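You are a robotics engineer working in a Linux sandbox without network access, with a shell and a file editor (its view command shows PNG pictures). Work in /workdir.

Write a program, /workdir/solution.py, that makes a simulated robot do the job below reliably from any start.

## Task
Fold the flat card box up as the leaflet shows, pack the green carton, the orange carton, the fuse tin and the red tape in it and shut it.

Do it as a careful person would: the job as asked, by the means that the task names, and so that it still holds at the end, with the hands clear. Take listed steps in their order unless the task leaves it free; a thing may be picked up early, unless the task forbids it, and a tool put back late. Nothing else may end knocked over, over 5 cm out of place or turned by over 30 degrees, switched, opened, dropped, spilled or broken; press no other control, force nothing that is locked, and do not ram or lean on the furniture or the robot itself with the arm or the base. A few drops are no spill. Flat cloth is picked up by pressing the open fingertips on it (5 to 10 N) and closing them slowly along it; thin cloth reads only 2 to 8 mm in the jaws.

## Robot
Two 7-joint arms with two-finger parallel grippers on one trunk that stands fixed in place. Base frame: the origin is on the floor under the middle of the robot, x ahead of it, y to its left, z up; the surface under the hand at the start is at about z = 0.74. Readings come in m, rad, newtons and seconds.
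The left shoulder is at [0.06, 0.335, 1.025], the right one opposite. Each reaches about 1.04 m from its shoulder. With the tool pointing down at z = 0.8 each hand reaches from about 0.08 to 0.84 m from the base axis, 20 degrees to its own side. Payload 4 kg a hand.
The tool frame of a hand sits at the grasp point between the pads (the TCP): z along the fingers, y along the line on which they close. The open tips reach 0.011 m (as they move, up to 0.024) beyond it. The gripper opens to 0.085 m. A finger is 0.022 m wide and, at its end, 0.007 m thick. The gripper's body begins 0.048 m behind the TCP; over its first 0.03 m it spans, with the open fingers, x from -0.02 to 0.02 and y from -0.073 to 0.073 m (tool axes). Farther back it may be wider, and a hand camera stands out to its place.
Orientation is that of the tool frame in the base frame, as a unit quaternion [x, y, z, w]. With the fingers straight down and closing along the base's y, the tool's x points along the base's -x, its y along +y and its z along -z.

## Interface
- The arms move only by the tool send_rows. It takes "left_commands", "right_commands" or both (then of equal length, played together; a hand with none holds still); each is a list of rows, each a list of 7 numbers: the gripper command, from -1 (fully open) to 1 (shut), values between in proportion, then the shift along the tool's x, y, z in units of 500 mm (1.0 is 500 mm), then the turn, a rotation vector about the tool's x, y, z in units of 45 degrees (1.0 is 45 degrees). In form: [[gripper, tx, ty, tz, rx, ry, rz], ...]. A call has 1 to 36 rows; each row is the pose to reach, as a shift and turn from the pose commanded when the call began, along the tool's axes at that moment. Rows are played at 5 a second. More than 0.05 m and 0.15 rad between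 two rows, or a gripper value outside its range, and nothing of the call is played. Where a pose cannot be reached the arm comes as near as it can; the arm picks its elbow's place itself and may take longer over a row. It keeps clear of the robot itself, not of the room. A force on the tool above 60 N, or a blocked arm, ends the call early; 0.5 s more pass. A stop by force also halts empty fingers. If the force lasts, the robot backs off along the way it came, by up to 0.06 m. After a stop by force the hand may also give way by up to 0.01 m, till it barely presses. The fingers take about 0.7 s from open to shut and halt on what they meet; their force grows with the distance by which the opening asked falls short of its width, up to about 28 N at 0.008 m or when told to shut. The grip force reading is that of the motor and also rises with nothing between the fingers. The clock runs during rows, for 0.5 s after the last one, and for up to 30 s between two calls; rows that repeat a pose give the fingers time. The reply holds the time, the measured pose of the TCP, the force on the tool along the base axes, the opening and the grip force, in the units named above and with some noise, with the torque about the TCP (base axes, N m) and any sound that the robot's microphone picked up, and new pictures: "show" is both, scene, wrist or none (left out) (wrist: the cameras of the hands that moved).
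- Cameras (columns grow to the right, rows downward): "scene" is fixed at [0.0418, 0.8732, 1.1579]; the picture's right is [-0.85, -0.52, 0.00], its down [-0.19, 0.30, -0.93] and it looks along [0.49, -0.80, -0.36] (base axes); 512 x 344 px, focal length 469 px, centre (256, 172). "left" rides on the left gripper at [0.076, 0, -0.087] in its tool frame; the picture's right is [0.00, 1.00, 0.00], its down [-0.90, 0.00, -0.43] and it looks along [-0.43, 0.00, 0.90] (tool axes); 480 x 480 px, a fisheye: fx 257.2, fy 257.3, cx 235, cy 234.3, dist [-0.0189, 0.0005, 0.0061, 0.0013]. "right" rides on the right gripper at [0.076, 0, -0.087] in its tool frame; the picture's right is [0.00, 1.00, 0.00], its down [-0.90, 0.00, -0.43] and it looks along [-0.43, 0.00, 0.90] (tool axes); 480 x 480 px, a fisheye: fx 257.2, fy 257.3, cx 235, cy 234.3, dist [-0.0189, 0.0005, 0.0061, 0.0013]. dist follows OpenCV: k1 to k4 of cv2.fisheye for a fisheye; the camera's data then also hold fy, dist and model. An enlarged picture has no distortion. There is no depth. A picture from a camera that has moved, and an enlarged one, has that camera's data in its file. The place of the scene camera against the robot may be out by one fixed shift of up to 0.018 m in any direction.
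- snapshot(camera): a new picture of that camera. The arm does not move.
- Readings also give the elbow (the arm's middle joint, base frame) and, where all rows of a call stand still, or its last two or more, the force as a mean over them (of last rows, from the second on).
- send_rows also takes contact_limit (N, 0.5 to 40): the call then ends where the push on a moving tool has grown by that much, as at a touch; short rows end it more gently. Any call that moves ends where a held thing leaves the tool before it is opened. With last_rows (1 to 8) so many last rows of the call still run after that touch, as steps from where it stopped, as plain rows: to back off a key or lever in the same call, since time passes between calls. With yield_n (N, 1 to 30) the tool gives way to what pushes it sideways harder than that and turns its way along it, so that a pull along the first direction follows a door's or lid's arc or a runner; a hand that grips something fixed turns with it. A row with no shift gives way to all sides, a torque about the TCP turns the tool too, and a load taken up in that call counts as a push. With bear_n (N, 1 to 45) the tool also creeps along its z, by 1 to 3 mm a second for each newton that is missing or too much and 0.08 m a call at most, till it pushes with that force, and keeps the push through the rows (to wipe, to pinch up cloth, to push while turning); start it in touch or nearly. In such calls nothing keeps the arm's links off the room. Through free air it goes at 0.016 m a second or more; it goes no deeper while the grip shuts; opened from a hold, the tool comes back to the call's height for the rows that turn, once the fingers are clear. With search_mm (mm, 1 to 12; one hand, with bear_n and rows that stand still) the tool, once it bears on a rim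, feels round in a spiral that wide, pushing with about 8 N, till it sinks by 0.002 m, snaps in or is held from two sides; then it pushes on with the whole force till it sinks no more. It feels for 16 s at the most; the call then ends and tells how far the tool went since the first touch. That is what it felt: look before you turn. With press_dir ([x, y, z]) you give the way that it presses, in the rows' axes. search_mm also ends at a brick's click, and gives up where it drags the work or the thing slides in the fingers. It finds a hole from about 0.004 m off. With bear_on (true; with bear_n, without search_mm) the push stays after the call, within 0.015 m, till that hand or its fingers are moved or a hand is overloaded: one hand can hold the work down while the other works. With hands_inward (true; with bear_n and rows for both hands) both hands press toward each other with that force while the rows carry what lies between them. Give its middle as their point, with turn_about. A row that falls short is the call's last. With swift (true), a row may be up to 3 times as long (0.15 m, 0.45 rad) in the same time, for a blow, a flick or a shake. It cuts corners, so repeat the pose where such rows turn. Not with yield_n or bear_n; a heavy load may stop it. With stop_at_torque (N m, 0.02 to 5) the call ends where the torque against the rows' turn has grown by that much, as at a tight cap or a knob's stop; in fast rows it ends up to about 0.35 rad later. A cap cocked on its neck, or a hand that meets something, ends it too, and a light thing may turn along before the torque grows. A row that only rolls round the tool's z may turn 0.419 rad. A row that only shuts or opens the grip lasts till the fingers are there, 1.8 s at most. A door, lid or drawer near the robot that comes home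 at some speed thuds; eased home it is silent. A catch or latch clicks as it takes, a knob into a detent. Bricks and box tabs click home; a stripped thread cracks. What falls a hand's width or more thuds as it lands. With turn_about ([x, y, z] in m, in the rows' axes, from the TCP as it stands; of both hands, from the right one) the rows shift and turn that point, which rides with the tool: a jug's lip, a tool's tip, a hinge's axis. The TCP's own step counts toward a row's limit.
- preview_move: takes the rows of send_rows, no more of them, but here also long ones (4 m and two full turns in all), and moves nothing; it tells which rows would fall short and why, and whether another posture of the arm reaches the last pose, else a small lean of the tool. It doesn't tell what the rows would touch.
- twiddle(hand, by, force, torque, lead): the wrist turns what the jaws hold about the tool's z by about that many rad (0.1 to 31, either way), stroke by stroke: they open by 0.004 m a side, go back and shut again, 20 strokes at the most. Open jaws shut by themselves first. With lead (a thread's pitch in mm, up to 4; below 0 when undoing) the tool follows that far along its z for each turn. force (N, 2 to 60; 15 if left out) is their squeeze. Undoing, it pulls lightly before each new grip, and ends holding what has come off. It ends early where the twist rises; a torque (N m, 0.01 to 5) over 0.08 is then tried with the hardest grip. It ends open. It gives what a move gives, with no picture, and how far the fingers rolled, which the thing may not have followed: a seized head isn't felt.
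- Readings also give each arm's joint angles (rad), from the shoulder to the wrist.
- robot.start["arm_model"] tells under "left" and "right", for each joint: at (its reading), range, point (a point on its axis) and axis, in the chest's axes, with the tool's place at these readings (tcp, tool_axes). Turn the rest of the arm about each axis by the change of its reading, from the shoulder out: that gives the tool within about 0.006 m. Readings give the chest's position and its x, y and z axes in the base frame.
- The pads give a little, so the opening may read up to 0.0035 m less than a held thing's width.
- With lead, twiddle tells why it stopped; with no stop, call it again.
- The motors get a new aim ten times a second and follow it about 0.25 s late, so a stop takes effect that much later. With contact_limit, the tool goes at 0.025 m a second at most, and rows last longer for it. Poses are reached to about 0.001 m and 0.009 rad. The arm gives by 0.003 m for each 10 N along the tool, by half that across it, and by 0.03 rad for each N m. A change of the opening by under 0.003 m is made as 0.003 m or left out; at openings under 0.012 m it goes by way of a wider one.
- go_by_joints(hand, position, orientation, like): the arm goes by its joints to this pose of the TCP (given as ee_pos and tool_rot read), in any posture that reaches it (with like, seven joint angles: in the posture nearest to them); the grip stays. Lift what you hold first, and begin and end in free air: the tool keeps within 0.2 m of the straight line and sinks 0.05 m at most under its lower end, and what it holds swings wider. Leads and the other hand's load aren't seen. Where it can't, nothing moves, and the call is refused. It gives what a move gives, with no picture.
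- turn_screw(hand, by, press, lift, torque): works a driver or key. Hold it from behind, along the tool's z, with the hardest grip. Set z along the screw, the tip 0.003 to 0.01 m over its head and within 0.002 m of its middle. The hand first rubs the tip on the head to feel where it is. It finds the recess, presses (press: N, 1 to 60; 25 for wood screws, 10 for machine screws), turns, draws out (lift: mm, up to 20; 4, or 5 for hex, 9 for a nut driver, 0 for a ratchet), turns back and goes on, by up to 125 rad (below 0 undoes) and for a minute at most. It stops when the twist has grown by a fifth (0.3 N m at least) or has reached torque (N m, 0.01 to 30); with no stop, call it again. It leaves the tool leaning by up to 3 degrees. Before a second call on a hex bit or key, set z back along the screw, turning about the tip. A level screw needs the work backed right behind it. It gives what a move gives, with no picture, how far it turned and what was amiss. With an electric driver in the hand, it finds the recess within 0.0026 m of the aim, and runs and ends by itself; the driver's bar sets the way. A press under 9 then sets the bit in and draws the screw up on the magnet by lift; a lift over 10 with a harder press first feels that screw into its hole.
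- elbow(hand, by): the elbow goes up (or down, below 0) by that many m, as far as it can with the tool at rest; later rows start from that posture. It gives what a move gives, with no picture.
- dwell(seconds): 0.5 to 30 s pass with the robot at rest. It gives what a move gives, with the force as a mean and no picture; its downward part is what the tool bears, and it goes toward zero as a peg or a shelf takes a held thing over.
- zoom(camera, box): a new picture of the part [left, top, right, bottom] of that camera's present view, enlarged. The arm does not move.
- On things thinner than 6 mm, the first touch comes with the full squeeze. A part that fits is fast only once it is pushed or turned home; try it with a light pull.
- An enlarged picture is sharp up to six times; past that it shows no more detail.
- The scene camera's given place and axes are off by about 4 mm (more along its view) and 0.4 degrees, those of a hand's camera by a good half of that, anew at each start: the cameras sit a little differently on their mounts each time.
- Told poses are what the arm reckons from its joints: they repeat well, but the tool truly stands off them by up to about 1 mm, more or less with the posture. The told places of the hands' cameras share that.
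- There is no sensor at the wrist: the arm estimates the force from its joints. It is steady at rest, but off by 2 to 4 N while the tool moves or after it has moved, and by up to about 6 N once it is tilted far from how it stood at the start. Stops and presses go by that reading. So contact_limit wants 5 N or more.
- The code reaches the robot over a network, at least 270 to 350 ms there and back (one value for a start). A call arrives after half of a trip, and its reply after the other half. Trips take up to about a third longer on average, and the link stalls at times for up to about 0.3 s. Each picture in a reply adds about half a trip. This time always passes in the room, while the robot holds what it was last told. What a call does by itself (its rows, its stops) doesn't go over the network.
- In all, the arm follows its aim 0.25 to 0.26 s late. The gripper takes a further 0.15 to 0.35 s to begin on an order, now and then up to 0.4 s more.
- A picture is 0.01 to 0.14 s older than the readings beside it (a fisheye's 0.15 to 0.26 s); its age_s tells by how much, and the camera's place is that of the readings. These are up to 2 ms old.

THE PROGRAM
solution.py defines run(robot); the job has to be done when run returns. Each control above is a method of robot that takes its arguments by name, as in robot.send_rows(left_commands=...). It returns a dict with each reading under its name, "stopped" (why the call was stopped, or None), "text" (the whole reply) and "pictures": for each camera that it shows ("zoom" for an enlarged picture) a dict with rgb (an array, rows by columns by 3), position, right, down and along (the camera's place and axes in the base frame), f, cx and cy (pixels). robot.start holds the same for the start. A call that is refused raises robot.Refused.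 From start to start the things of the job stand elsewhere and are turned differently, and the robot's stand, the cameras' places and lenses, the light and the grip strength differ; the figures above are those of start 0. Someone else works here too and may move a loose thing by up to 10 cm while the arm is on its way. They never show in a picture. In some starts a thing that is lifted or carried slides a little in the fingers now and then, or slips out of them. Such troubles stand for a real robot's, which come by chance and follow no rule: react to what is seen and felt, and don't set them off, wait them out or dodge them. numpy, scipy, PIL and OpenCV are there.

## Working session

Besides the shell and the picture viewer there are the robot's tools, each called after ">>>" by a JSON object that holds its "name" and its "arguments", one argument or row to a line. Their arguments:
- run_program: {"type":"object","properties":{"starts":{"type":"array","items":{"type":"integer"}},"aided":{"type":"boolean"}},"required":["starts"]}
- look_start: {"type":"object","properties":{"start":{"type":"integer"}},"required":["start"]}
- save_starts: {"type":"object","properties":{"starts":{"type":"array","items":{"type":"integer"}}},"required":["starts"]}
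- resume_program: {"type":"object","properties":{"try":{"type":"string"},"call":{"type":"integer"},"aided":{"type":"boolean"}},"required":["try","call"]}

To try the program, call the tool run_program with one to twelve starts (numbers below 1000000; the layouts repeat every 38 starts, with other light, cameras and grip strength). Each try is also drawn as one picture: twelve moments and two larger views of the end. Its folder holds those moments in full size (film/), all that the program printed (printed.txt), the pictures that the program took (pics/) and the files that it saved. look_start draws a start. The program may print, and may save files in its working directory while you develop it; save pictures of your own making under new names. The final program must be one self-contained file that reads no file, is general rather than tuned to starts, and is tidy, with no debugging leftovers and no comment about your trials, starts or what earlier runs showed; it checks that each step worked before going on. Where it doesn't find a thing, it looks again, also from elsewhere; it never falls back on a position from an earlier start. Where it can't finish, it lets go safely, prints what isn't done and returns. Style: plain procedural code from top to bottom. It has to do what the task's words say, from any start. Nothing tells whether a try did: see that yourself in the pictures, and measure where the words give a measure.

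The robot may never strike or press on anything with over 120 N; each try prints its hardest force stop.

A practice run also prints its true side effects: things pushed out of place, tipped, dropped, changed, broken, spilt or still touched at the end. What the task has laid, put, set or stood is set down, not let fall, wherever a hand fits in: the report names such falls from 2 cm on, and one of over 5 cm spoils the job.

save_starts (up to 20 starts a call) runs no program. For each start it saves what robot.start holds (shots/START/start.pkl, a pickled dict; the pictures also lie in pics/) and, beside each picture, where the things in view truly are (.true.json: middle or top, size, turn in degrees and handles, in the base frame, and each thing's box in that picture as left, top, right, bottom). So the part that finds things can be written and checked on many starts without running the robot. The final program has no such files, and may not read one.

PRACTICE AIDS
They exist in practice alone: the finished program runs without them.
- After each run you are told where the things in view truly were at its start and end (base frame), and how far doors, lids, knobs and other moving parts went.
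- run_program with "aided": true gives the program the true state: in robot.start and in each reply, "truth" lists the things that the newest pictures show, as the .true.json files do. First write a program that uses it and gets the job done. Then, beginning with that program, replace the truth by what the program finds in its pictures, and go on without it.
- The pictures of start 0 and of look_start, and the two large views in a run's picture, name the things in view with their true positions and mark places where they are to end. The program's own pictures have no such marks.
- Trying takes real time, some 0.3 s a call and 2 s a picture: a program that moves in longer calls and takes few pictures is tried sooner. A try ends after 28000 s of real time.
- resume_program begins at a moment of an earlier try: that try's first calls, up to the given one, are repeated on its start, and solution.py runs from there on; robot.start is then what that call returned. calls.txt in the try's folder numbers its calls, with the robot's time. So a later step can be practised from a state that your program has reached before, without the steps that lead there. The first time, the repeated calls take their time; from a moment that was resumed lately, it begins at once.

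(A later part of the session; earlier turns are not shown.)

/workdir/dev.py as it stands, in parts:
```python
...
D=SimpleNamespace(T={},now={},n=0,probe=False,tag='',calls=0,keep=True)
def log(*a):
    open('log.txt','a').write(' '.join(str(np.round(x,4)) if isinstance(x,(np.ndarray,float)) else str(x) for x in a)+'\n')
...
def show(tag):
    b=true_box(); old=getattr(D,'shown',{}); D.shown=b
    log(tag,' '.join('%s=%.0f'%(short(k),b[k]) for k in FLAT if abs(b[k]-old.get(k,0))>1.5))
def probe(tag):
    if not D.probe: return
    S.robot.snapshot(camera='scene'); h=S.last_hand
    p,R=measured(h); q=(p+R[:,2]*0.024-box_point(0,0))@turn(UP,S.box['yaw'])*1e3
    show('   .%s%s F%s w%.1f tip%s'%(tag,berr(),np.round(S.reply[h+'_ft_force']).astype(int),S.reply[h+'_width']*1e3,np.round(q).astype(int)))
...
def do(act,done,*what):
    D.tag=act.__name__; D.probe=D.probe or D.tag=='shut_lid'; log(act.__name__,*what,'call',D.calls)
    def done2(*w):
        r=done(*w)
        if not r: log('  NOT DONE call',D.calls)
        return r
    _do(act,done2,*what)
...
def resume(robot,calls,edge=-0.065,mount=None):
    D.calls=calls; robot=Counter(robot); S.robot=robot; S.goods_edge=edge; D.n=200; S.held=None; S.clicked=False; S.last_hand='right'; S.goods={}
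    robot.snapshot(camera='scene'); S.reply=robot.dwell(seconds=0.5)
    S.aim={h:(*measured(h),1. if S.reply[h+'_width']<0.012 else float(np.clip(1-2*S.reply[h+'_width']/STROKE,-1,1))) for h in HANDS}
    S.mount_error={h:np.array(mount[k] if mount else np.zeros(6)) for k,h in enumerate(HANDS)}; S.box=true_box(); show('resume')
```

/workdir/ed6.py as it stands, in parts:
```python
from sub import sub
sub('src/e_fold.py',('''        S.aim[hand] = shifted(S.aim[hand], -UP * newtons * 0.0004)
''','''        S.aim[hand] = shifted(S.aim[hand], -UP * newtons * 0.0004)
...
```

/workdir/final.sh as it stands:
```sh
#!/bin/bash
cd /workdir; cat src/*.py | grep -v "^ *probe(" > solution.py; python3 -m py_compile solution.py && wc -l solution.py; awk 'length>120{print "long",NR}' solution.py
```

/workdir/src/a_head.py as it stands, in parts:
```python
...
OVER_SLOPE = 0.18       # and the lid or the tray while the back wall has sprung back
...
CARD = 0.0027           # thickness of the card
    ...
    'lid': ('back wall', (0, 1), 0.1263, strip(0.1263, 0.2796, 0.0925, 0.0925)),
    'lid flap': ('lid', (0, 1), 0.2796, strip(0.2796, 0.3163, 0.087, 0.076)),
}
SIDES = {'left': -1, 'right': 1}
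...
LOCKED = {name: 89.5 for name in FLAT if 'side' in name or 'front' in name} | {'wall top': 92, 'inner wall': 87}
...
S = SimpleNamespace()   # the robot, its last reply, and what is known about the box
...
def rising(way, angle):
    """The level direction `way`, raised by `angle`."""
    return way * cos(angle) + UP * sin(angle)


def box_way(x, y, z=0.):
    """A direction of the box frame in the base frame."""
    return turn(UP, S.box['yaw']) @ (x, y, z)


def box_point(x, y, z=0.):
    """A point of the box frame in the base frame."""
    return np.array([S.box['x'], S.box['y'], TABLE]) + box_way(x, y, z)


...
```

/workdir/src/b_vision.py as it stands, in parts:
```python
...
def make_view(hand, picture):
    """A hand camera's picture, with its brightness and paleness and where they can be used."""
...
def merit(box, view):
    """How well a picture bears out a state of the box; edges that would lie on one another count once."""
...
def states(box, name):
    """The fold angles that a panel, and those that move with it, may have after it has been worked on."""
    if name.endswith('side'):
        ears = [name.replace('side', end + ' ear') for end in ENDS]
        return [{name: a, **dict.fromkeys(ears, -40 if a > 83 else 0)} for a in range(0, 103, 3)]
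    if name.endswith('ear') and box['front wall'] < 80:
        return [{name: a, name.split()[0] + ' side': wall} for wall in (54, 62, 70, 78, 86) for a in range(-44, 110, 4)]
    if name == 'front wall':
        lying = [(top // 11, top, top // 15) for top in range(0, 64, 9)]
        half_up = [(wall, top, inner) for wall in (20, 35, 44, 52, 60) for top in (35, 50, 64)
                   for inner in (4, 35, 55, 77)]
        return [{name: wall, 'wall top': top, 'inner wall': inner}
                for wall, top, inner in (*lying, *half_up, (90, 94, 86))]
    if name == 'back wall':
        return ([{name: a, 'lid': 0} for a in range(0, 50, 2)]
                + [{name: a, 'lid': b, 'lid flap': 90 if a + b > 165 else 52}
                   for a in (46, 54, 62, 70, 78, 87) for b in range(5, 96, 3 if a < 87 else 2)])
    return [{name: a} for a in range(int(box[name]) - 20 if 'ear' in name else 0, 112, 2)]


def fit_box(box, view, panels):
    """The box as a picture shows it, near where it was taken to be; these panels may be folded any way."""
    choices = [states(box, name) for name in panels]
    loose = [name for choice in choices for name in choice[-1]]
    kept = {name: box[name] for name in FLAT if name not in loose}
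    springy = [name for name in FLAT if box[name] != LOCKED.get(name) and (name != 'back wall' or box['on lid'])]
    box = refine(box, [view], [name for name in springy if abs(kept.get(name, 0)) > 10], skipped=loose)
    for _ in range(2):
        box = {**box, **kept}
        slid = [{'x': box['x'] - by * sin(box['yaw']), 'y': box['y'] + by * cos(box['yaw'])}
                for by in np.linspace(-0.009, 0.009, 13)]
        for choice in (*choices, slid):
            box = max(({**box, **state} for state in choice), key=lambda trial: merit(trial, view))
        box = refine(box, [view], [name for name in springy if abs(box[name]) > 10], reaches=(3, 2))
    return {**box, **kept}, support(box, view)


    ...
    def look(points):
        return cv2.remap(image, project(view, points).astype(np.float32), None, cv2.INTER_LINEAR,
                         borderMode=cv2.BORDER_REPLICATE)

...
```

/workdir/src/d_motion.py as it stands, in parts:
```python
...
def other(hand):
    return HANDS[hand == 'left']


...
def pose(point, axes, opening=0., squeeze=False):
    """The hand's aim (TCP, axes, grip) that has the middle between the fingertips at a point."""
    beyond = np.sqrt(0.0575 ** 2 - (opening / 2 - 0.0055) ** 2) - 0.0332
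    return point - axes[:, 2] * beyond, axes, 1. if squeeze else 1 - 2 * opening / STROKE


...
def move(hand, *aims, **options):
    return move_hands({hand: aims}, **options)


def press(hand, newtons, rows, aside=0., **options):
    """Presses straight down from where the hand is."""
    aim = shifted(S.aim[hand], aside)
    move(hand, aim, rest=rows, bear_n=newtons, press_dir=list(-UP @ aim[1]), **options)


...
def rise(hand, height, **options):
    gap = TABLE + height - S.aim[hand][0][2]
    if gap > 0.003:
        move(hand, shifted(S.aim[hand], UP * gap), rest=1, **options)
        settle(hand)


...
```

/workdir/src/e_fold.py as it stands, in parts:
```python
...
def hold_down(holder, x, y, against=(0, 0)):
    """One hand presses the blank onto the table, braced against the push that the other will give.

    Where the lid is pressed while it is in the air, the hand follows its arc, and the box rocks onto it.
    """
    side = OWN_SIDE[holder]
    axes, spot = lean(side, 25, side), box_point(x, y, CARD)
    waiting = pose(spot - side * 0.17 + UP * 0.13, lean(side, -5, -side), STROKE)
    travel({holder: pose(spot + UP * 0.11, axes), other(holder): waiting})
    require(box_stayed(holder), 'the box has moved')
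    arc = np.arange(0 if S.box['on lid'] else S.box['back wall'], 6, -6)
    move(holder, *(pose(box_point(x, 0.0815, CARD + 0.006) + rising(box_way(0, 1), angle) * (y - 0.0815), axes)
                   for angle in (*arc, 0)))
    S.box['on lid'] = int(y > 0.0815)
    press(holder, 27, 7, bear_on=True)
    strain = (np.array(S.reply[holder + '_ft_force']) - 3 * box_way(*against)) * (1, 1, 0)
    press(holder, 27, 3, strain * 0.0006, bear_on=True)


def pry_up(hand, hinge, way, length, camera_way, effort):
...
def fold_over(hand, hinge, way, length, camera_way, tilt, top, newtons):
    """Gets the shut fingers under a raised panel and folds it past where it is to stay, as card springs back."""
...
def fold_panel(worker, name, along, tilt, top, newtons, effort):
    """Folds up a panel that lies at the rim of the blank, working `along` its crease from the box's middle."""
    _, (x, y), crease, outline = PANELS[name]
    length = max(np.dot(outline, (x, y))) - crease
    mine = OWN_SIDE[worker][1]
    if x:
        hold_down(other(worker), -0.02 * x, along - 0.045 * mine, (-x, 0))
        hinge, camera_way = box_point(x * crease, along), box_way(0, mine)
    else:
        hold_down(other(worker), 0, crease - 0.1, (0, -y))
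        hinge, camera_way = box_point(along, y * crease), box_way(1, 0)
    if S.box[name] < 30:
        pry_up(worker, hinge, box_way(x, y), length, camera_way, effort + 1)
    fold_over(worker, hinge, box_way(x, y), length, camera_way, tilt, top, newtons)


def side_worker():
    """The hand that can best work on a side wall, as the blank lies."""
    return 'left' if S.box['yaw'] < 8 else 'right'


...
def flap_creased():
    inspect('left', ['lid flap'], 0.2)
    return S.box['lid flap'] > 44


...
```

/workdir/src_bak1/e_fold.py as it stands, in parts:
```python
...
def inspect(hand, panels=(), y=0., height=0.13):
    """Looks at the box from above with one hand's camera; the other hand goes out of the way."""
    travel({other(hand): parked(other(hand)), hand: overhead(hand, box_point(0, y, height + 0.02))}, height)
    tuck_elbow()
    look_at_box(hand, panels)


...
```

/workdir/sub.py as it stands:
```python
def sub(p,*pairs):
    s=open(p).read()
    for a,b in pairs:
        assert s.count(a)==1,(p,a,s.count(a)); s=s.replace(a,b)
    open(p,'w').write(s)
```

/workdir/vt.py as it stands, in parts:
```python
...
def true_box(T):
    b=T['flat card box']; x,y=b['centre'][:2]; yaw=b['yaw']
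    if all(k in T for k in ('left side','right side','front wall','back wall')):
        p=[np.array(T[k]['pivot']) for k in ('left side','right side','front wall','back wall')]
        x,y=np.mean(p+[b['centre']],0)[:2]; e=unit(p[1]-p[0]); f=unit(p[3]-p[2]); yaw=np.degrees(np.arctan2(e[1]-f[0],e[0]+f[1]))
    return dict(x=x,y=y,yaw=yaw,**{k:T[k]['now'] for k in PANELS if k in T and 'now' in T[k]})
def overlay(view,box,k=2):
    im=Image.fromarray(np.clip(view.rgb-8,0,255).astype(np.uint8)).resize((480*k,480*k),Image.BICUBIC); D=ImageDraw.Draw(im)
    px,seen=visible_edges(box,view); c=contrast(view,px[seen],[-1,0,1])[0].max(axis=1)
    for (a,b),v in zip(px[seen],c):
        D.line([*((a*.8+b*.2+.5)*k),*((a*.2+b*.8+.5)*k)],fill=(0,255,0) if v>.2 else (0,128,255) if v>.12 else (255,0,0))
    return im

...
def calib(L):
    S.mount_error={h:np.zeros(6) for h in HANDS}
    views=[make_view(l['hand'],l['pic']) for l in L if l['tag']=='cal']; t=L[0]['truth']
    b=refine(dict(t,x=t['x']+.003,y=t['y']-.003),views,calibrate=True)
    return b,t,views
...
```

View /workdir/looks_092.png

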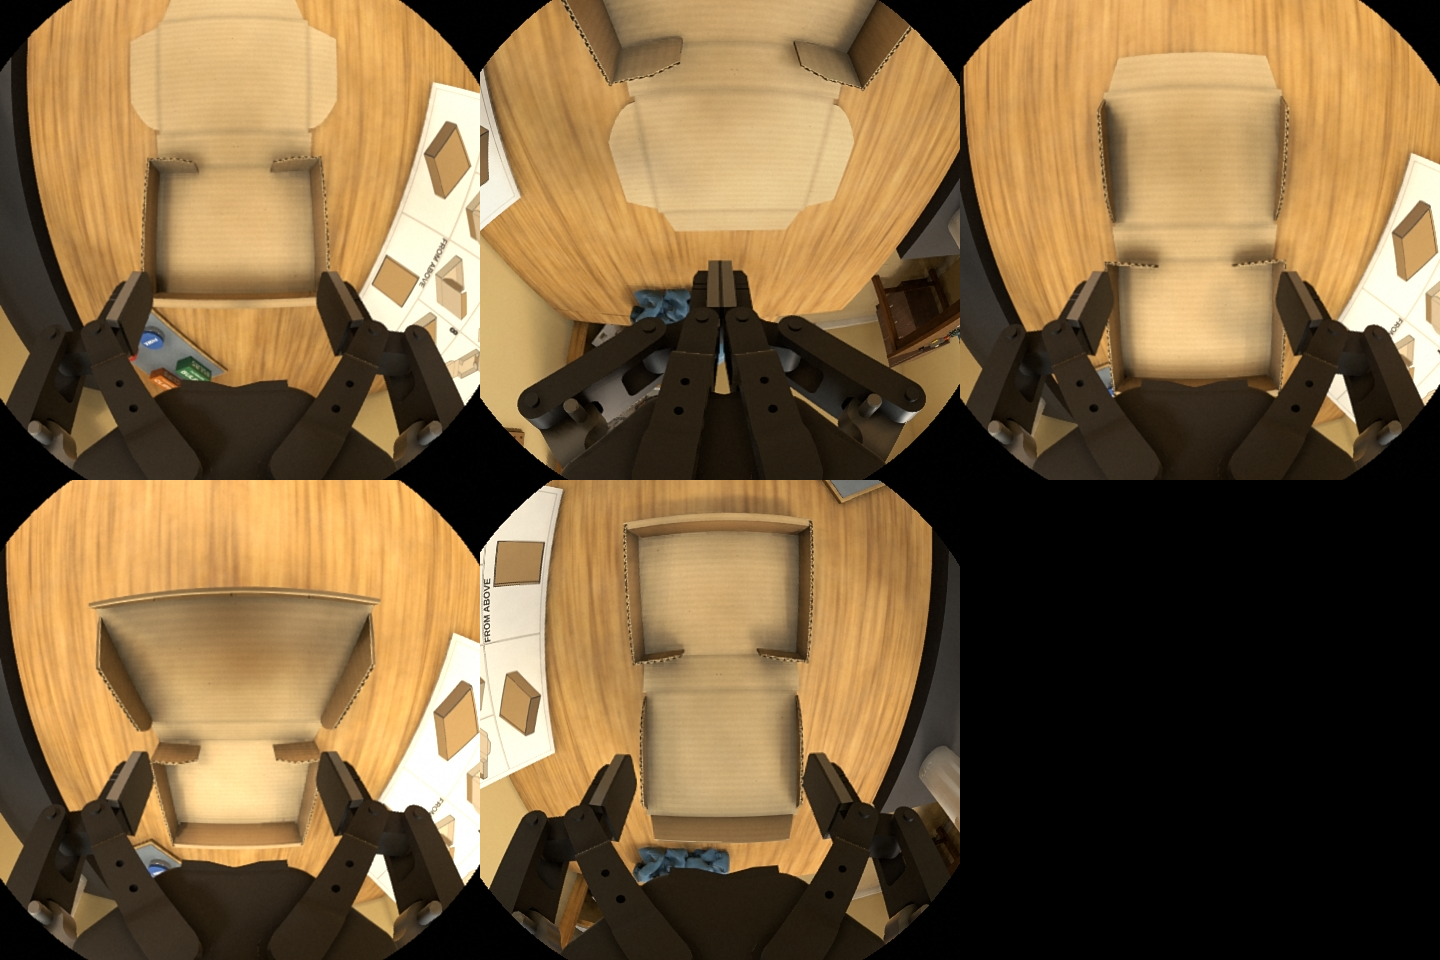

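```bash
cd /workdir && cat vt.py | head -20; cat > t27.py <<'E'
import glob,pickle,sys,re,numpy as np
src=''.join(open(f).read() for f in sorted(glob.glob('src/*.py')))
def load(s):
    g={}; exec(s,g); return g
A=load(src); B=load(src.replace("(name != 'back wall' or box['on lid'])","(name != 'back wall' or 15 < box[name] < 60)"))
def fit(g,l,panels):
    g['S'].mount_error=l['mount']; v=g['make_view'](l['hand'],l['pic']); p={**l['prior'],'on lid':l['truth'].get('on lid',0)}
    b,s=g['fit_box'](p,v,panels); t=l['truth']
    return [s,(b['x']-t['x'])*1e3,(b['y']-t['y'])*1e3,b['yaw']-t['yaw']]+[b[k]-t[k] for k in panels]
l=pickle.load(open('runs/092_start3004/look208.pkl','rb'))
for g in (A,B): print(np.round(fit(g,l,['lid flap']),2), np.round(fit(g,l,['back wall','lid flap']),2))
R=[]
for f in sorted(glob.glob('runs/084_start3[0-4]*/look0[3-5]*.pkl')):
    l=pickle.load(open(f,'rb'))
    if l['tag']=='pack' and len(R)<60:
        a,b=fit(A,l,[]),fit(B,l,[])
        if a[0]>0.7 and abs(a[1])<6: R.append(a+b)
R=np.array(R); np.set_printoptions(suppress=True); print(len(R),R.mean(0).round(2),R.std(0).round(2),sep='\n')
E
time python3 t27.py
```

```text
import pickle,json,time,sys,glob
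exec(open('src/a_head.py').read()+open('src/b_vision.py').read())
from PIL import Image,ImageDraw
def shot(s):
    d=pickle.load(open(f'shots/{s}/start.pkl','rb')); T={}
    for c in ('scene','right','left'):
        t=json.load(open(f'shots/{s}/pics/000_{c}.true.json'))
        T.update({x['name'].replace('flat card box ',''):x for x in (t if isinstance(t,list) else t['things'])})
    return d,T
def true_box(T):
    b=T['flat card box']; x,y=b['centre'][:2]; yaw=b['yaw']
    if all(k in T for k in ('left side','right side','front wall','back wall')):
        p=[np.array(T[k]['pivot']) for k in ('left side','right side','front wall','back wall')]
        x,y=np.mean(p+[b['centre']],0)[:2]; e=unit(p[1]-p[0]); f=unit(p[3]-p[2]); yaw=np.degrees(np.arctan2(e[1]-f[0],e[0]+f[1]))
    return dict(x=x,y=y,yaw=yaw,**{k:T[k]['now'] for k in PANELS if k in T and 'now' in T[k]})
def overlay(view,box,k=2):
    im=Image.fromarray(np.clip(view.rgb-8,0,255).astype(np.uint8)).resize((480*k,480*k),Image.BICUBIC); D=ImageDraw.Draw(im)
    px,seen=visible_edges(box,view); c=contrast(view,px[seen],[-1,0,1])[0].max(axis=1)
    for (a,b),v in zip(px[seen],c):
        D.line([*((a*.8+b*.2+.5)*k),*((a*.2+b*.8+.5)*k)],fill=(0,255,0) if v>.2 else (0,128,255) if v>.12 else (255,0,0))
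[ 0.89 -0.38  0.05  0.16 10.2 ] [ 0.89 -0.53  0.03  0.06 -1.3   9.38]
[ 0.9  -0.55  0.28 -0.11  7.89] [ 0.91 -0.53  0.3  -0.09 -0.23  5.7 ]
51
[ 0.86  0.06 -0.24  0.1   0.87  0.07 -0.22  0.07]
[0.03 1.23 1.04 0.73 0.03 1.24 1.04 0.74]
real	0m44.072s
user	0m43.453s
sys	0m0.566s
```

```bash
cd /workdir && python3 - <<'E'
from sub import sub
sub('src/b_vision.py',("(name != 'back wall' or box['on lid'])","(name != 'back wall' or box[name] < 45)"))
sub('src/e_fold.py',
('''    Where the lid is pressed while it is in the air, the hand follows its arc, and the box rocks onto it.
''','''    A lid that is in the air is brought down along its arc, which rocks the box onto it. Gives that arc, upward.
'''),
('''    arc = np.arange(0 if S.box['on lid'] else S.box['back wall'], 6, -6)
    move(holder, *(pose(box_point(x, 0.0815, CARD + 0.006) + rising(box_way(0, 1), angle) * (y - 0.0815), axes)
                   for angle in (*arc, 0)))
''','''    arc = [pose(box_point(x, 0.0815, CARD + 0.006) + rising(box_way(0, 1), angle) * (y - 0.0815), axes)
           for angle in range(0, int(S.box['back wall']) + 1, 4)]
    move(holder, *(arc[:1] if S.box['on lid'] else arc[::-1]))
'''),
('''    press(holder, 27, 3, strain * 0.0006, bear_on=True)
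''','''    press(holder, 27, 3, strain * 0.0006, bear_on=True)
    return arc
'''),
('''        hold_down(other(worker), -0.02 * x''','''        arc = hold_down(other(worker), -0.02 * x'''),
('''        hold_down(other(worker), 0, crease - 0.1''','''        arc = hold_down(other(worker), 0, crease - 0.1'''),
('''    fold_over(worker, hinge, box_way(x, y), length, camera_way, tilt, top, newtons)
''','''    fold_over(worker, hinge, box_way(x, y), length, camera_way, tilt, top, newtons)
    if S.box['on lid']:
        # The box may rock back onto its floor by itself, so the lid is let up slowly.
        rise(worker, OVER_SLOPE)
        move(other(worker), *arc, step=0.004)
        probe('eased')
'''),
("inspect('left', ['lid flap'], 0.2)","inspect('left', ['lid flap'], 0.29)"))
E
cat > x15.py <<'E'


def run(robot):
    resume(robot,182,-0.083,[[0.2,-1.0,-1.1,-0.1,0.1,-0.1],[-1.8,0.8,0.6,0.1,0.0,0.2]]); S.box.update(LOCKED); D.probe=True
    try:
        do(fold_back, back_folded)
        do(set_on_floor, on_floor)
        for side in SIDES:
            do(fold_wing, wing_in, side)
        do(fold_flap, flap_creased)
        do(set_on_floor, on_floor)
        do(shut_lid, lid_shut)
    except Failed as f: log('failed',f)
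    show('end')
    print(open('log.txt').read())
E
./mk.sh dev.py x15.py
```

```text
1532 solution.py
```

>>> {"name": "resume_program", "arguments": {
  "try": "084_start3004",
  "call": 182,
  "aided": true
}}

```text
start 3004: the program ran to its end; ended at 1120 s after 273 calls; force stops 0; side effects: none; picture: runs/093_start3004/film.png
truly, at the start (base frame, m): flat card box middle [0.487, 0.085, 0.741], turned 47.0 degrees; green carton middle [0.436, -0.254, 0.765], turned -55.0 degrees; flat card box inside top [0.486, 0.086, 0.743], turned 47.0 degrees; orange carton middle [0.367, -0.302, 0.763], turned -55.0 degrees; fuse tin middle [0.369, -0.158, 0.761], turned -145.0 degrees; red tape middle [0.3, -0.206, 0.76], turned -145.0 degrees; flat card box right side middle [0.569, 0.171, 0.741], turned to 0.0 degrees (shut 90.0, open 0.0); flat card box front wall middle [0.563, 0.013, 0.741], turned to -0.0 degrees (shut 90.0, open 0.0); flat card box right front ear middle [0.646, 0.098, 0.741], turned to -0.0 degrees (shut 90.0, open 0.0); flat card box wall top middle [0.582, -0.005, 0.741], turned to -0.0 degrees (shut 90.0, open 0.0); flat card box back wall middle [0.411, 0.156, 0.741], turned to -0.0 degrees (shut 90.0, open 0.0); flat card box right back ear middle [0.493, 0.242, 0.741], turned to 0.0 degrees (shut 90.0, open 0.0); flat card box inner wall middle [0.601, -0.022, 0.741], turned to 0.0 degrees (shut 90.0, open 0.0); flat card box left side middle [0.406, -0.002, 0.741], turned to 0.0 degrees (shut 90.0, open 0.0); flat card box left front ear middle [0.483, -0.075, 0.741], turned to -0.0 degrees (shut 90.0, open 0.0); flat card box left back ear middle [0.33, 0.069, 0.741], turned to 0.0 degrees (shut 90.0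, open 0.0)
truly, at the end (base frame, m): flat card box middle [0.51, 0.038, 0.741], turned 1.0 degrees; green carton middle [0.436, -0.254, 0.765], turned -55.0 degrees; flat card box inside top [0.51, 0.04, 0.743], turned 1.0 degrees; orange carton middle [0.367, -0.302, 0.763], turned -55.0 degrees; fuse tin middle [0.369, -0.158, 0.761], turned -145.0 degrees; red tape middle [0.3, -0.206, 0.76], turned -145.0 degrees; flat card box lid flap middle [0.505, 0.29, 0.86], turned to 60.2 degrees (shut 90.0, open 0.0); flat card box lid middle [0.506, 0.224, 0.803], turned to -0.2 degrees (shut 90.0, open 0.0); flat card box right lid wing middle [0.596, 0.22, 0.819], turned to 99.6 degrees (shut 90.0, open 0.0); flat card box left lid wing middle [0.418, 0.216, 0.819], turned to 99.9 degrees (shut 90.0, open 0.0); flat card box back wall middle [0.508, 0.139, 0.753], turned to 30.7 degrees (shut 90.0, open 0.0); flat card box right back ear middle [0.58, 0.116, 0.764], turned to 94.3 degrees (shut 90.0, open 0.0); flat card box left back ear middle [0.437, 0.113, 0.764], turned to 94.4 degrees (shut 90.0, open 0.0); small goods board middle [0.366, -0.227, 0.745], turned -145.0 degrees; flat card box right side middle [0.607, 0.04, 0.764], turned to 89.5 degrees (shut 90.0, open 0.0); flat card box left side middle [0.414, 0.036, 0.764], turned to 89.5 degrees (shut 90.0, open 0.0)
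truly, parts that move: flat card box right side turns from 90 (shut) to 0 (open) degrees: 0 at the start, 0 to 89.6 on the way, 89.5 at the end; flat card box front wall turns from 90 (shut) to 0 (open) degrees: -0 at the start, -0 to 90.6 on the way, 89.4 at the end; flat card box right front ear turns from 90 (shut) to 0 (open) degrees: -0 at the start, -0 to -0 on the way, -0 at the end; flat card box wall top turns from 90 (shut) to 0 (open) degrees: -0 at the start, -0 to 93.3 on the way, 92.4 at the end; flat card box back wall turns from 90 (shut) to 0 (open) degrees: -0 at the start, -0 to 88.4 on the way, 30.7 at the end; flat card box right back ear turns from 90 (shut) to 0 (open) degrees: 0 at the start, 0 to 95.5 on the way, 94.3 at the end; flat card box inner wall turns from 90 (shut) to 0 (open) degrees: 0 at the start, 0 to 87.3 on the way, 86.7 at the end; flat card box left side turns from 90 (shut) to 0 (open) degrees: 0 at the start, 0 to 89.6 on the way, 89.5 at the end
 0.90/0.43 e(0.1,-0.8,-0.1)  LLW105/100 
fold_wing right call 238
  look208 r 0.83/0.24 e(0.8,-1.9,0.8) (0.517,0.050,1)  
   .tope(0.0,-1.9,-0.1) F[ 8 -1  4] w0.0 tip[ 73 214  14] RLW=151
   .pressede(0.0,-1.9,-0.1) F[-4  0 15] w0.0 tip[ 70 214   5] RLW=172
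   .easede(0.5,0.6,-0.1) F[ 2 -1  2] w0.0 tip[-21 152  36] RLW=100
  look209 l 0.84/0.35 e(-0.1,0.7,-0.4)  RLW108/100 
fold_flap call 263
  look210 r 0.94/0.18 e(0.5,0.4,0.1) (0.517,0.048,1)  
   .swepte(0.8,-0.0,-0.4) F[2 5 1] w0.0 tip[  1 283  25] LF=102
   .easede(1.2,1.5,-0.4) F[2 0 1] w0.0 tip[ -3 162  39] LF=55
  look211 l 0.79/0.22 e(0.0,1.0,0.0)  LF26/55 
  NOT DONE call 287
  look212 r 0.90/0.17 e(0.2,0.2,0.2) (0.516,0.047,1)  
   .swepte(0.7,0.1,0.0) F[0 4 1] w0.0 tip[  1 283  24] LF=101
   .easede(1.1,1.6,0.0) F[1 0 0] w0.0 tip[ -3 161  38] LF=57
  look213 l 0.80/0.21 e(0.3,0.5,-0.0)  LF24/57 
  NOT DONE call 311
  look214 r 0.90/0.13 e(1.1,-0.2,0.3) (0.515,0.046,1)  
   .swepte(0.3,-0.3,-0.0) F[ 2  4 -1] w0.0 tip[  1 282  23] LF=102
   .easede(1.7,1.2,-0.0) F[ 2 -1  0] w0.0 tip[ -3 162  39] LF=59
  look215 l 0.80/0.21 e(0.9,1.3,-0.1)  LF24/59 
  NOT DONE call 335
  look216 r 0.91/0.13 e(1.2,1.1,0.4) (0.514,0.044,1)  
   .swepte(0.6,-0.3,-0.1) F[0 5 0] w0.0 tip[  0 282  24] LF=102
   .easede(1.0,1.2,-0.1) F[ 2 -1  0] w0.0 tip[ -4 161  37] LF=59
  look217 l 0.80/0.22 e(-0.4,0.7,0.1)  LF22/59 
  NOT DONE call 359
  look218 r 0.85/0.17 e(-0.1,0.8,0.2) (0.514,0.043,1)  
   .swepte(0.3,0.2,0.1) F[2 4 0] w0.0 tip[  0 282  24] LF=103
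   .easede(0.7,0.7,0.1) F[1 0 0] w0.0 tip[ -4 162  39] LF=60
  look219 l 0.80/0.22 e(-0.1,1.1,0.2)  LF26/60 
  NOT DONE call 383
  look220 r 0.85/0.17 e(0.5,0.3,0.4) (0.513,0.042,1)  
   .swepte(0.8,0.1,0.2) F[1 3 1] w0.0 tip[  0 282  24] LF=103
   .easede(1.2,1.7,0.2) F[ 2 -2  1] w0.0 tip[ -3 161  39] LF=60
  look221 l 0.79/0.21 e(0.0,0.3,-0.0)  LF24/60 
  NOT DONE call 407
  look222 r 0.85/0.18 e(0.6,0.2,0.4) (0.512,0.041,1)  
   .swepte(0.9,-0.2,-0.0) F[ 3  3 -2] w0.0 tip[  1 282  25] LF=103
   .easede(1.3,1.3,-0.0) F[ 1 -3  2] w0.0 tip[ -3 161  39] LF=60
  look223 l 0.80/0.24 e(0.2,0.2,0.1)  LF24/60 
  NOT DONE call 431
  look224 r 0.89/0.17 e(1.1,-0.1,0.4) (0.511,0.040,1)  
   .swepte(0.2,-0.5,0.1) F[ 1  4 -2] w0.0 tip[  1 282  23] LF=102
   .easede(1.6,2.1,0.1) F[ 1 -2  1] w0.0 tip[ -3 160  38] LF=60
  look225 l 0.81/0.23 e(0.2,0.3,0.2)  LF25/60 
  NOT DONE call 455
  FAILED fold flap failed: it did not stay call 455
failed fold flap failed: it did not stay
end
```

```bash
cd /workdir && head -18 runs/093_start3004/log.txt; cat > t28.py <<'E'
from vt import *
l=pickle.load(open('runs/093_start3004/look211.pkl','rb')); S.mount_error=l['mount']; v=make_view(l['hand'],l['pic'])
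p={**l['prior'],'on lid':0}; print({k:round(float(x),3) for k,x in p.items()})
b,s=fit_box(p,v,['lid flap']); print(b['lid flap'],b['back wall'],s)
t={**p,**{k:l['truth'][k] for k in ('x','y','yaw','back wall','lid flap')}}; print(t['back wall'],t['lid flap'])
for bw in (t['back wall'],p['back wall']): print([(a,round(merit({**t,'back wall':bw,'lid flap':a},v),1)) for a in range(16,72,4)])
r=[overlay(v,x) for x in (b,t)]
M=Image.new('RGB',(1920,960)); [M.paste(i,(960*k,0)) for k,i in enumerate(r)]; M.resize((1500,750)).save('flap_093.png')
E
python3 t28.py
```

```text
resume FW=89 WT=93 IW=86 LS=90 LBE=96 RS=90 RBE=96
fold_back call 184
  look201 l 0.89 e(-0.1,-0.8,0.1) (0.518,0.052,1)  
   .upe(0.3,-0.7,0.1) F[ 0 -2  5] w0.0 tip[  0  91 166] BW=88
   .offe(0.1,-0.7,-0.1) F[ 1 -1  1] w0.0 tip[  0 -79 119] BW=32
  look202 l 0.41/0.84 e(-0.3,-0.8,0.0)  BW32/32 lid0/-0 LF0/0 rock1/1
set_on_floor call 200
  look203 l 0.33/0.79 e(-0.0,-2.2,0.1) (0.518,0.053,1)  rock1/1
  look204 l 0.86/0.31 e(-0.5,-0.1,0.1) (0.518,0.051,1)  
  look205 r 0.90/0.69 e(-0.1,1.1,-0.2)  BW32/33 lid0/-0 LF0/0 
fold_wing left call 213
  look206 r 0.89/0.18 e(0.8,0.4,0.0) (0.518,0.051,1)  
   .tope(-0.0,0.2,-0.2) F[-2 -1  4] w0.0 tip[-71 215  14] BW=30 LLW=155
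   .pressede(-0.0,0.2,-0.2) F[-1  0 15] w0.0 tip[-69 215   6] LLW=172
   .easede(1.4,1.7,-0.2) F[2 0 1] w0.0 tip[ 14 151  32] LLW=100
  look207 l 0.90/0.43 e(0.1,-0.8,-0.1)  LLW105/100 
fold_wing right call 238
  look208 r 0.83/0.24 e(0.8,-1.9,0.8) (0.517,0.050,1)  
{'x': 0.517, 'y': 0.049, 'yaw': 0.571, 'front wall': 89.5, 'wall top': 92.0, 'inner wall': 87.0, 'back wall': 32.34, 'lid': 0.0, 'lid flap': 0.0, 'left side': 89.5, 'left front ear': 89.5, 'left back ear': 95.7, 'left lid wing': 105.174, 'right side': 89.5, 'right front ear': 89.5, 'right back ear': 95.5, 'right lid wing': 108.459, 'on lid': 0.0}
26.19777796916764 32.34002171799313 0.79307204
30.6 54.6
[(16, np.float64(23.4)), (20, np.float64(23.4)), (24, np.float64(23.8)), (28, np.float64(23.8)), (32, np.float64(25.8)), (36, np.float64(25.8)), (40, np.float64(25.9)), (44, np.float64(25.7)), (48, np.float64(27.6)), (52, np.float64(36.8)), (56, np.float64(37.9)), (60, np.float64(28.3)), (64, np.float64(25.9)), (68, np.float64(27.2))]
[(16, np.float64(22.8)), (20, np.float64(25.9)), (24, np.float64(27.3)), (28, np.float64(22.2)), (32, np.float64(17.5)), (36, np.float64(17.8)), (40, np.float64(26.3)), (44, np.float64(27.6)), (48, np.float64(19.2)), (52, np.float64(18.0)), (56, np.float64(18.0)), (60, np.float64(18.1)), (64, np.float64(17.4)), (68, np.float64(17.8))]
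```

View /workdir/flap_093.png

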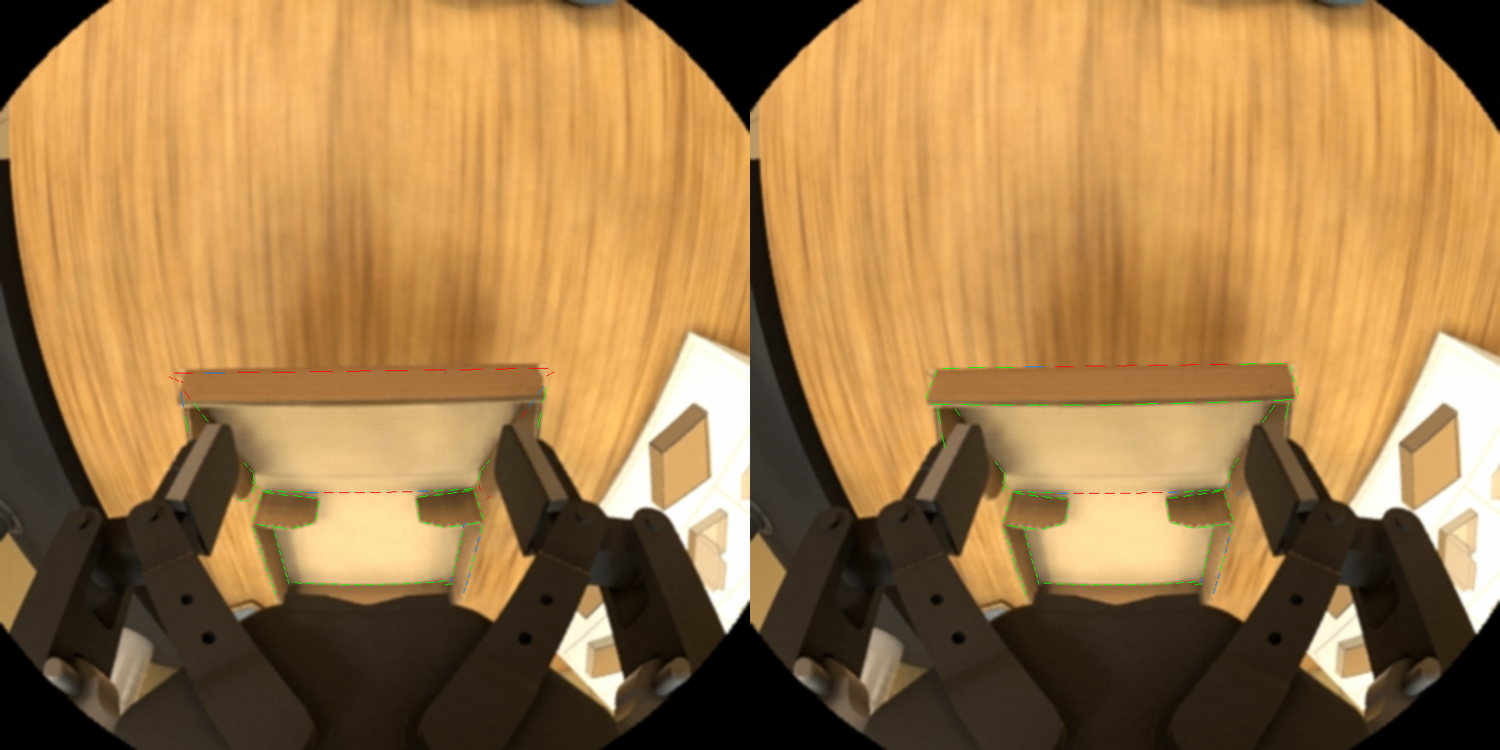

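```bash
cd /workdir
python3 - <<'E'
from sub import sub
sub('src/b_vision.py',
('''    return [{name: a} for a in range(int(box[name]) - 20 if 'ear' in name else 0, 112, 2)]
''','''    if name.endswith('ear'):
        return [{name: a} for a in range(int(box[name]) - 20, 112, 2)]
    return [{name: a, 'back wall': wall} for wall in range(26, 38) for a in range(0, 112, 4)]
'''))
E
cat > t29.py <<'E'
import glob,pickle,sys,re,time,numpy as np
from multiprocessing import Pool
src=''.join(open(f).read() for f in sorted(glob.glob('src/*.py')))
g={}; exec(src,g)
full={'LLW':'left lid wing','RLW':'right lid wing','LF':'lid flap','BW':'back wall'}
def one(a):
    f,p=a; l=pickle.load(open(f,'rb')); g['S'].mount_error=l['mount']; v=g['make_view'](l['hand'],l['pic']); t=l['truth']; t0=time.time()
    fits=[g['fit_box']({**l['prior'],'on lid':r},v,[p]) for r in (0,1)]; b,s=max(fits,key=lambda x:x[1])
    return '%s %-14s sup %.2f/%.2f rock %d/%d e(%.1f,%.1f) BW %.1f/%.1f  %.0f/%.0f  %.0fs'%(f[5:],p,fits[0][1],fits[1][1],b['on lid'],t['on lid'],(b['x']-t['x'])*1e3,(b['y']-t['y'])*1e3,b['back wall'],t['back wall'],b[p],t[p],time.time()-t0)
J=[]
for d in sorted(sum((glob.glob(f'runs/{a}*') for a in sys.argv[1:]),[])):
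    for n,k in re.findall(r'look(\d+) .*\)  (LLW|RLW|LF)\d+/',open(d+'/log.txt').read()): J.append((f'{d}/look{int(n):03d}.pkl',full[k]))
for o in Pool(2).map(one,J): print(o)
E
time python3 t29.py 092 093
```

```text
092_start3004/look204.pkl left lid wing  sup 0.20/0.88 rock 1/1 e(-0.8,-0.4) BW 31.5/32.0  98/100  10s
092_start3004/look206.pkl right lid wing sup 0.20/0.87 rock 1/1 e(-0.5,-0.4) BW 31.3/31.6  98/100  10s
092_start3004/look208.pkl lid flap       sup 0.91/0.24 rock 0/0 e(-0.5,0.1) BW 33.5/33.3  58/54  9s
093_start3004/look207.pkl left lid wing  sup 0.90/0.42 rock 0/0 e(0.2,-1.2) BW 30.4/30.7  98/100  9s
093_start3004/look209.pkl right lid wing sup 0.84/0.35 rock 0/0 e(-0.1,0.4) BW 30.9/30.2  108/100  9s
093_start3004/look211.pkl lid flap       sup 0.86/0.20 rock 0/0 e(0.0,0.4) BW 30.8/30.6  54/55  7s
093_start3004/look213.pkl lid flap       sup 0.87/0.19 rock 0/0 e(0.3,-0.4) BW 30.3/30.4  58/57  8s
093_start3004/look215.pkl lid flap       sup 0.86/0.22 rock 0/0 e(0.8,0.5) BW 30.3/30.5  59/59  8s
093_start3004/look217.pkl lid flap       sup 0.86/0.19 rock 0/0 e(-0.4,0.1) BW 30.8/30.8  59/59  8s
093_start3004/look219.pkl lid flap       sup 0.86/0.24 rock 0/0 e(-0.1,0.4) BW 31.1/31.0  59/60  7s
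093_start3004/look221.pkl lid flap       sup 0.87/0.23 rock 0/0 e(0.0,-0.3) BW 30.6/30.7  60/60  7s
093_start3004/look223.pkl lid flap       sup 0.87/0.21 rock 0/0 e(0.1,-0.5) BW 30.7/30.6  59/60  8s
093_start3004/look225.pkl lid flap       sup 0.87/0.22 rock 0/0 e(0.2,-0.2) BW 30.7/30.7  59/60  8s
real	0m58.040s
user	1m46.847s
sys	0m0.175s
```

```bash
cd /workdir && python3 - <<'E'
from sub import sub
sub('src/b_vision.py',
("[{name: a, 'back wall': wall} for wall in range(26, 38) for a in range(0, 112, 4)]","[{name: a, 'back wall': box['back wall'] + by} for by in range(-4, 5) for a in range(0, 112, 4)]"))
E
python3 t29.py 092; ./mk.sh dev.py; rm -rf src_094; cp -r src src_094
```

```text
092_start3004/look204.pkl left lid wing  sup 0.20/0.89 rock 1/1 e(-0.8,-0.5) BW 31.3/32.0  98/100  6s
092_start3004/look206.pkl right lid wing sup 0.22/0.86 rock 1/1 e(-0.5,-0.7) BW 30.9/31.6  98/100  7s
092_start3004/look208.pkl lid flap       sup 0.85/0.21 rock 0/0 e(-0.5,0.0) BW 34.1/33.3  56/54  8s
1519 solution.py
```

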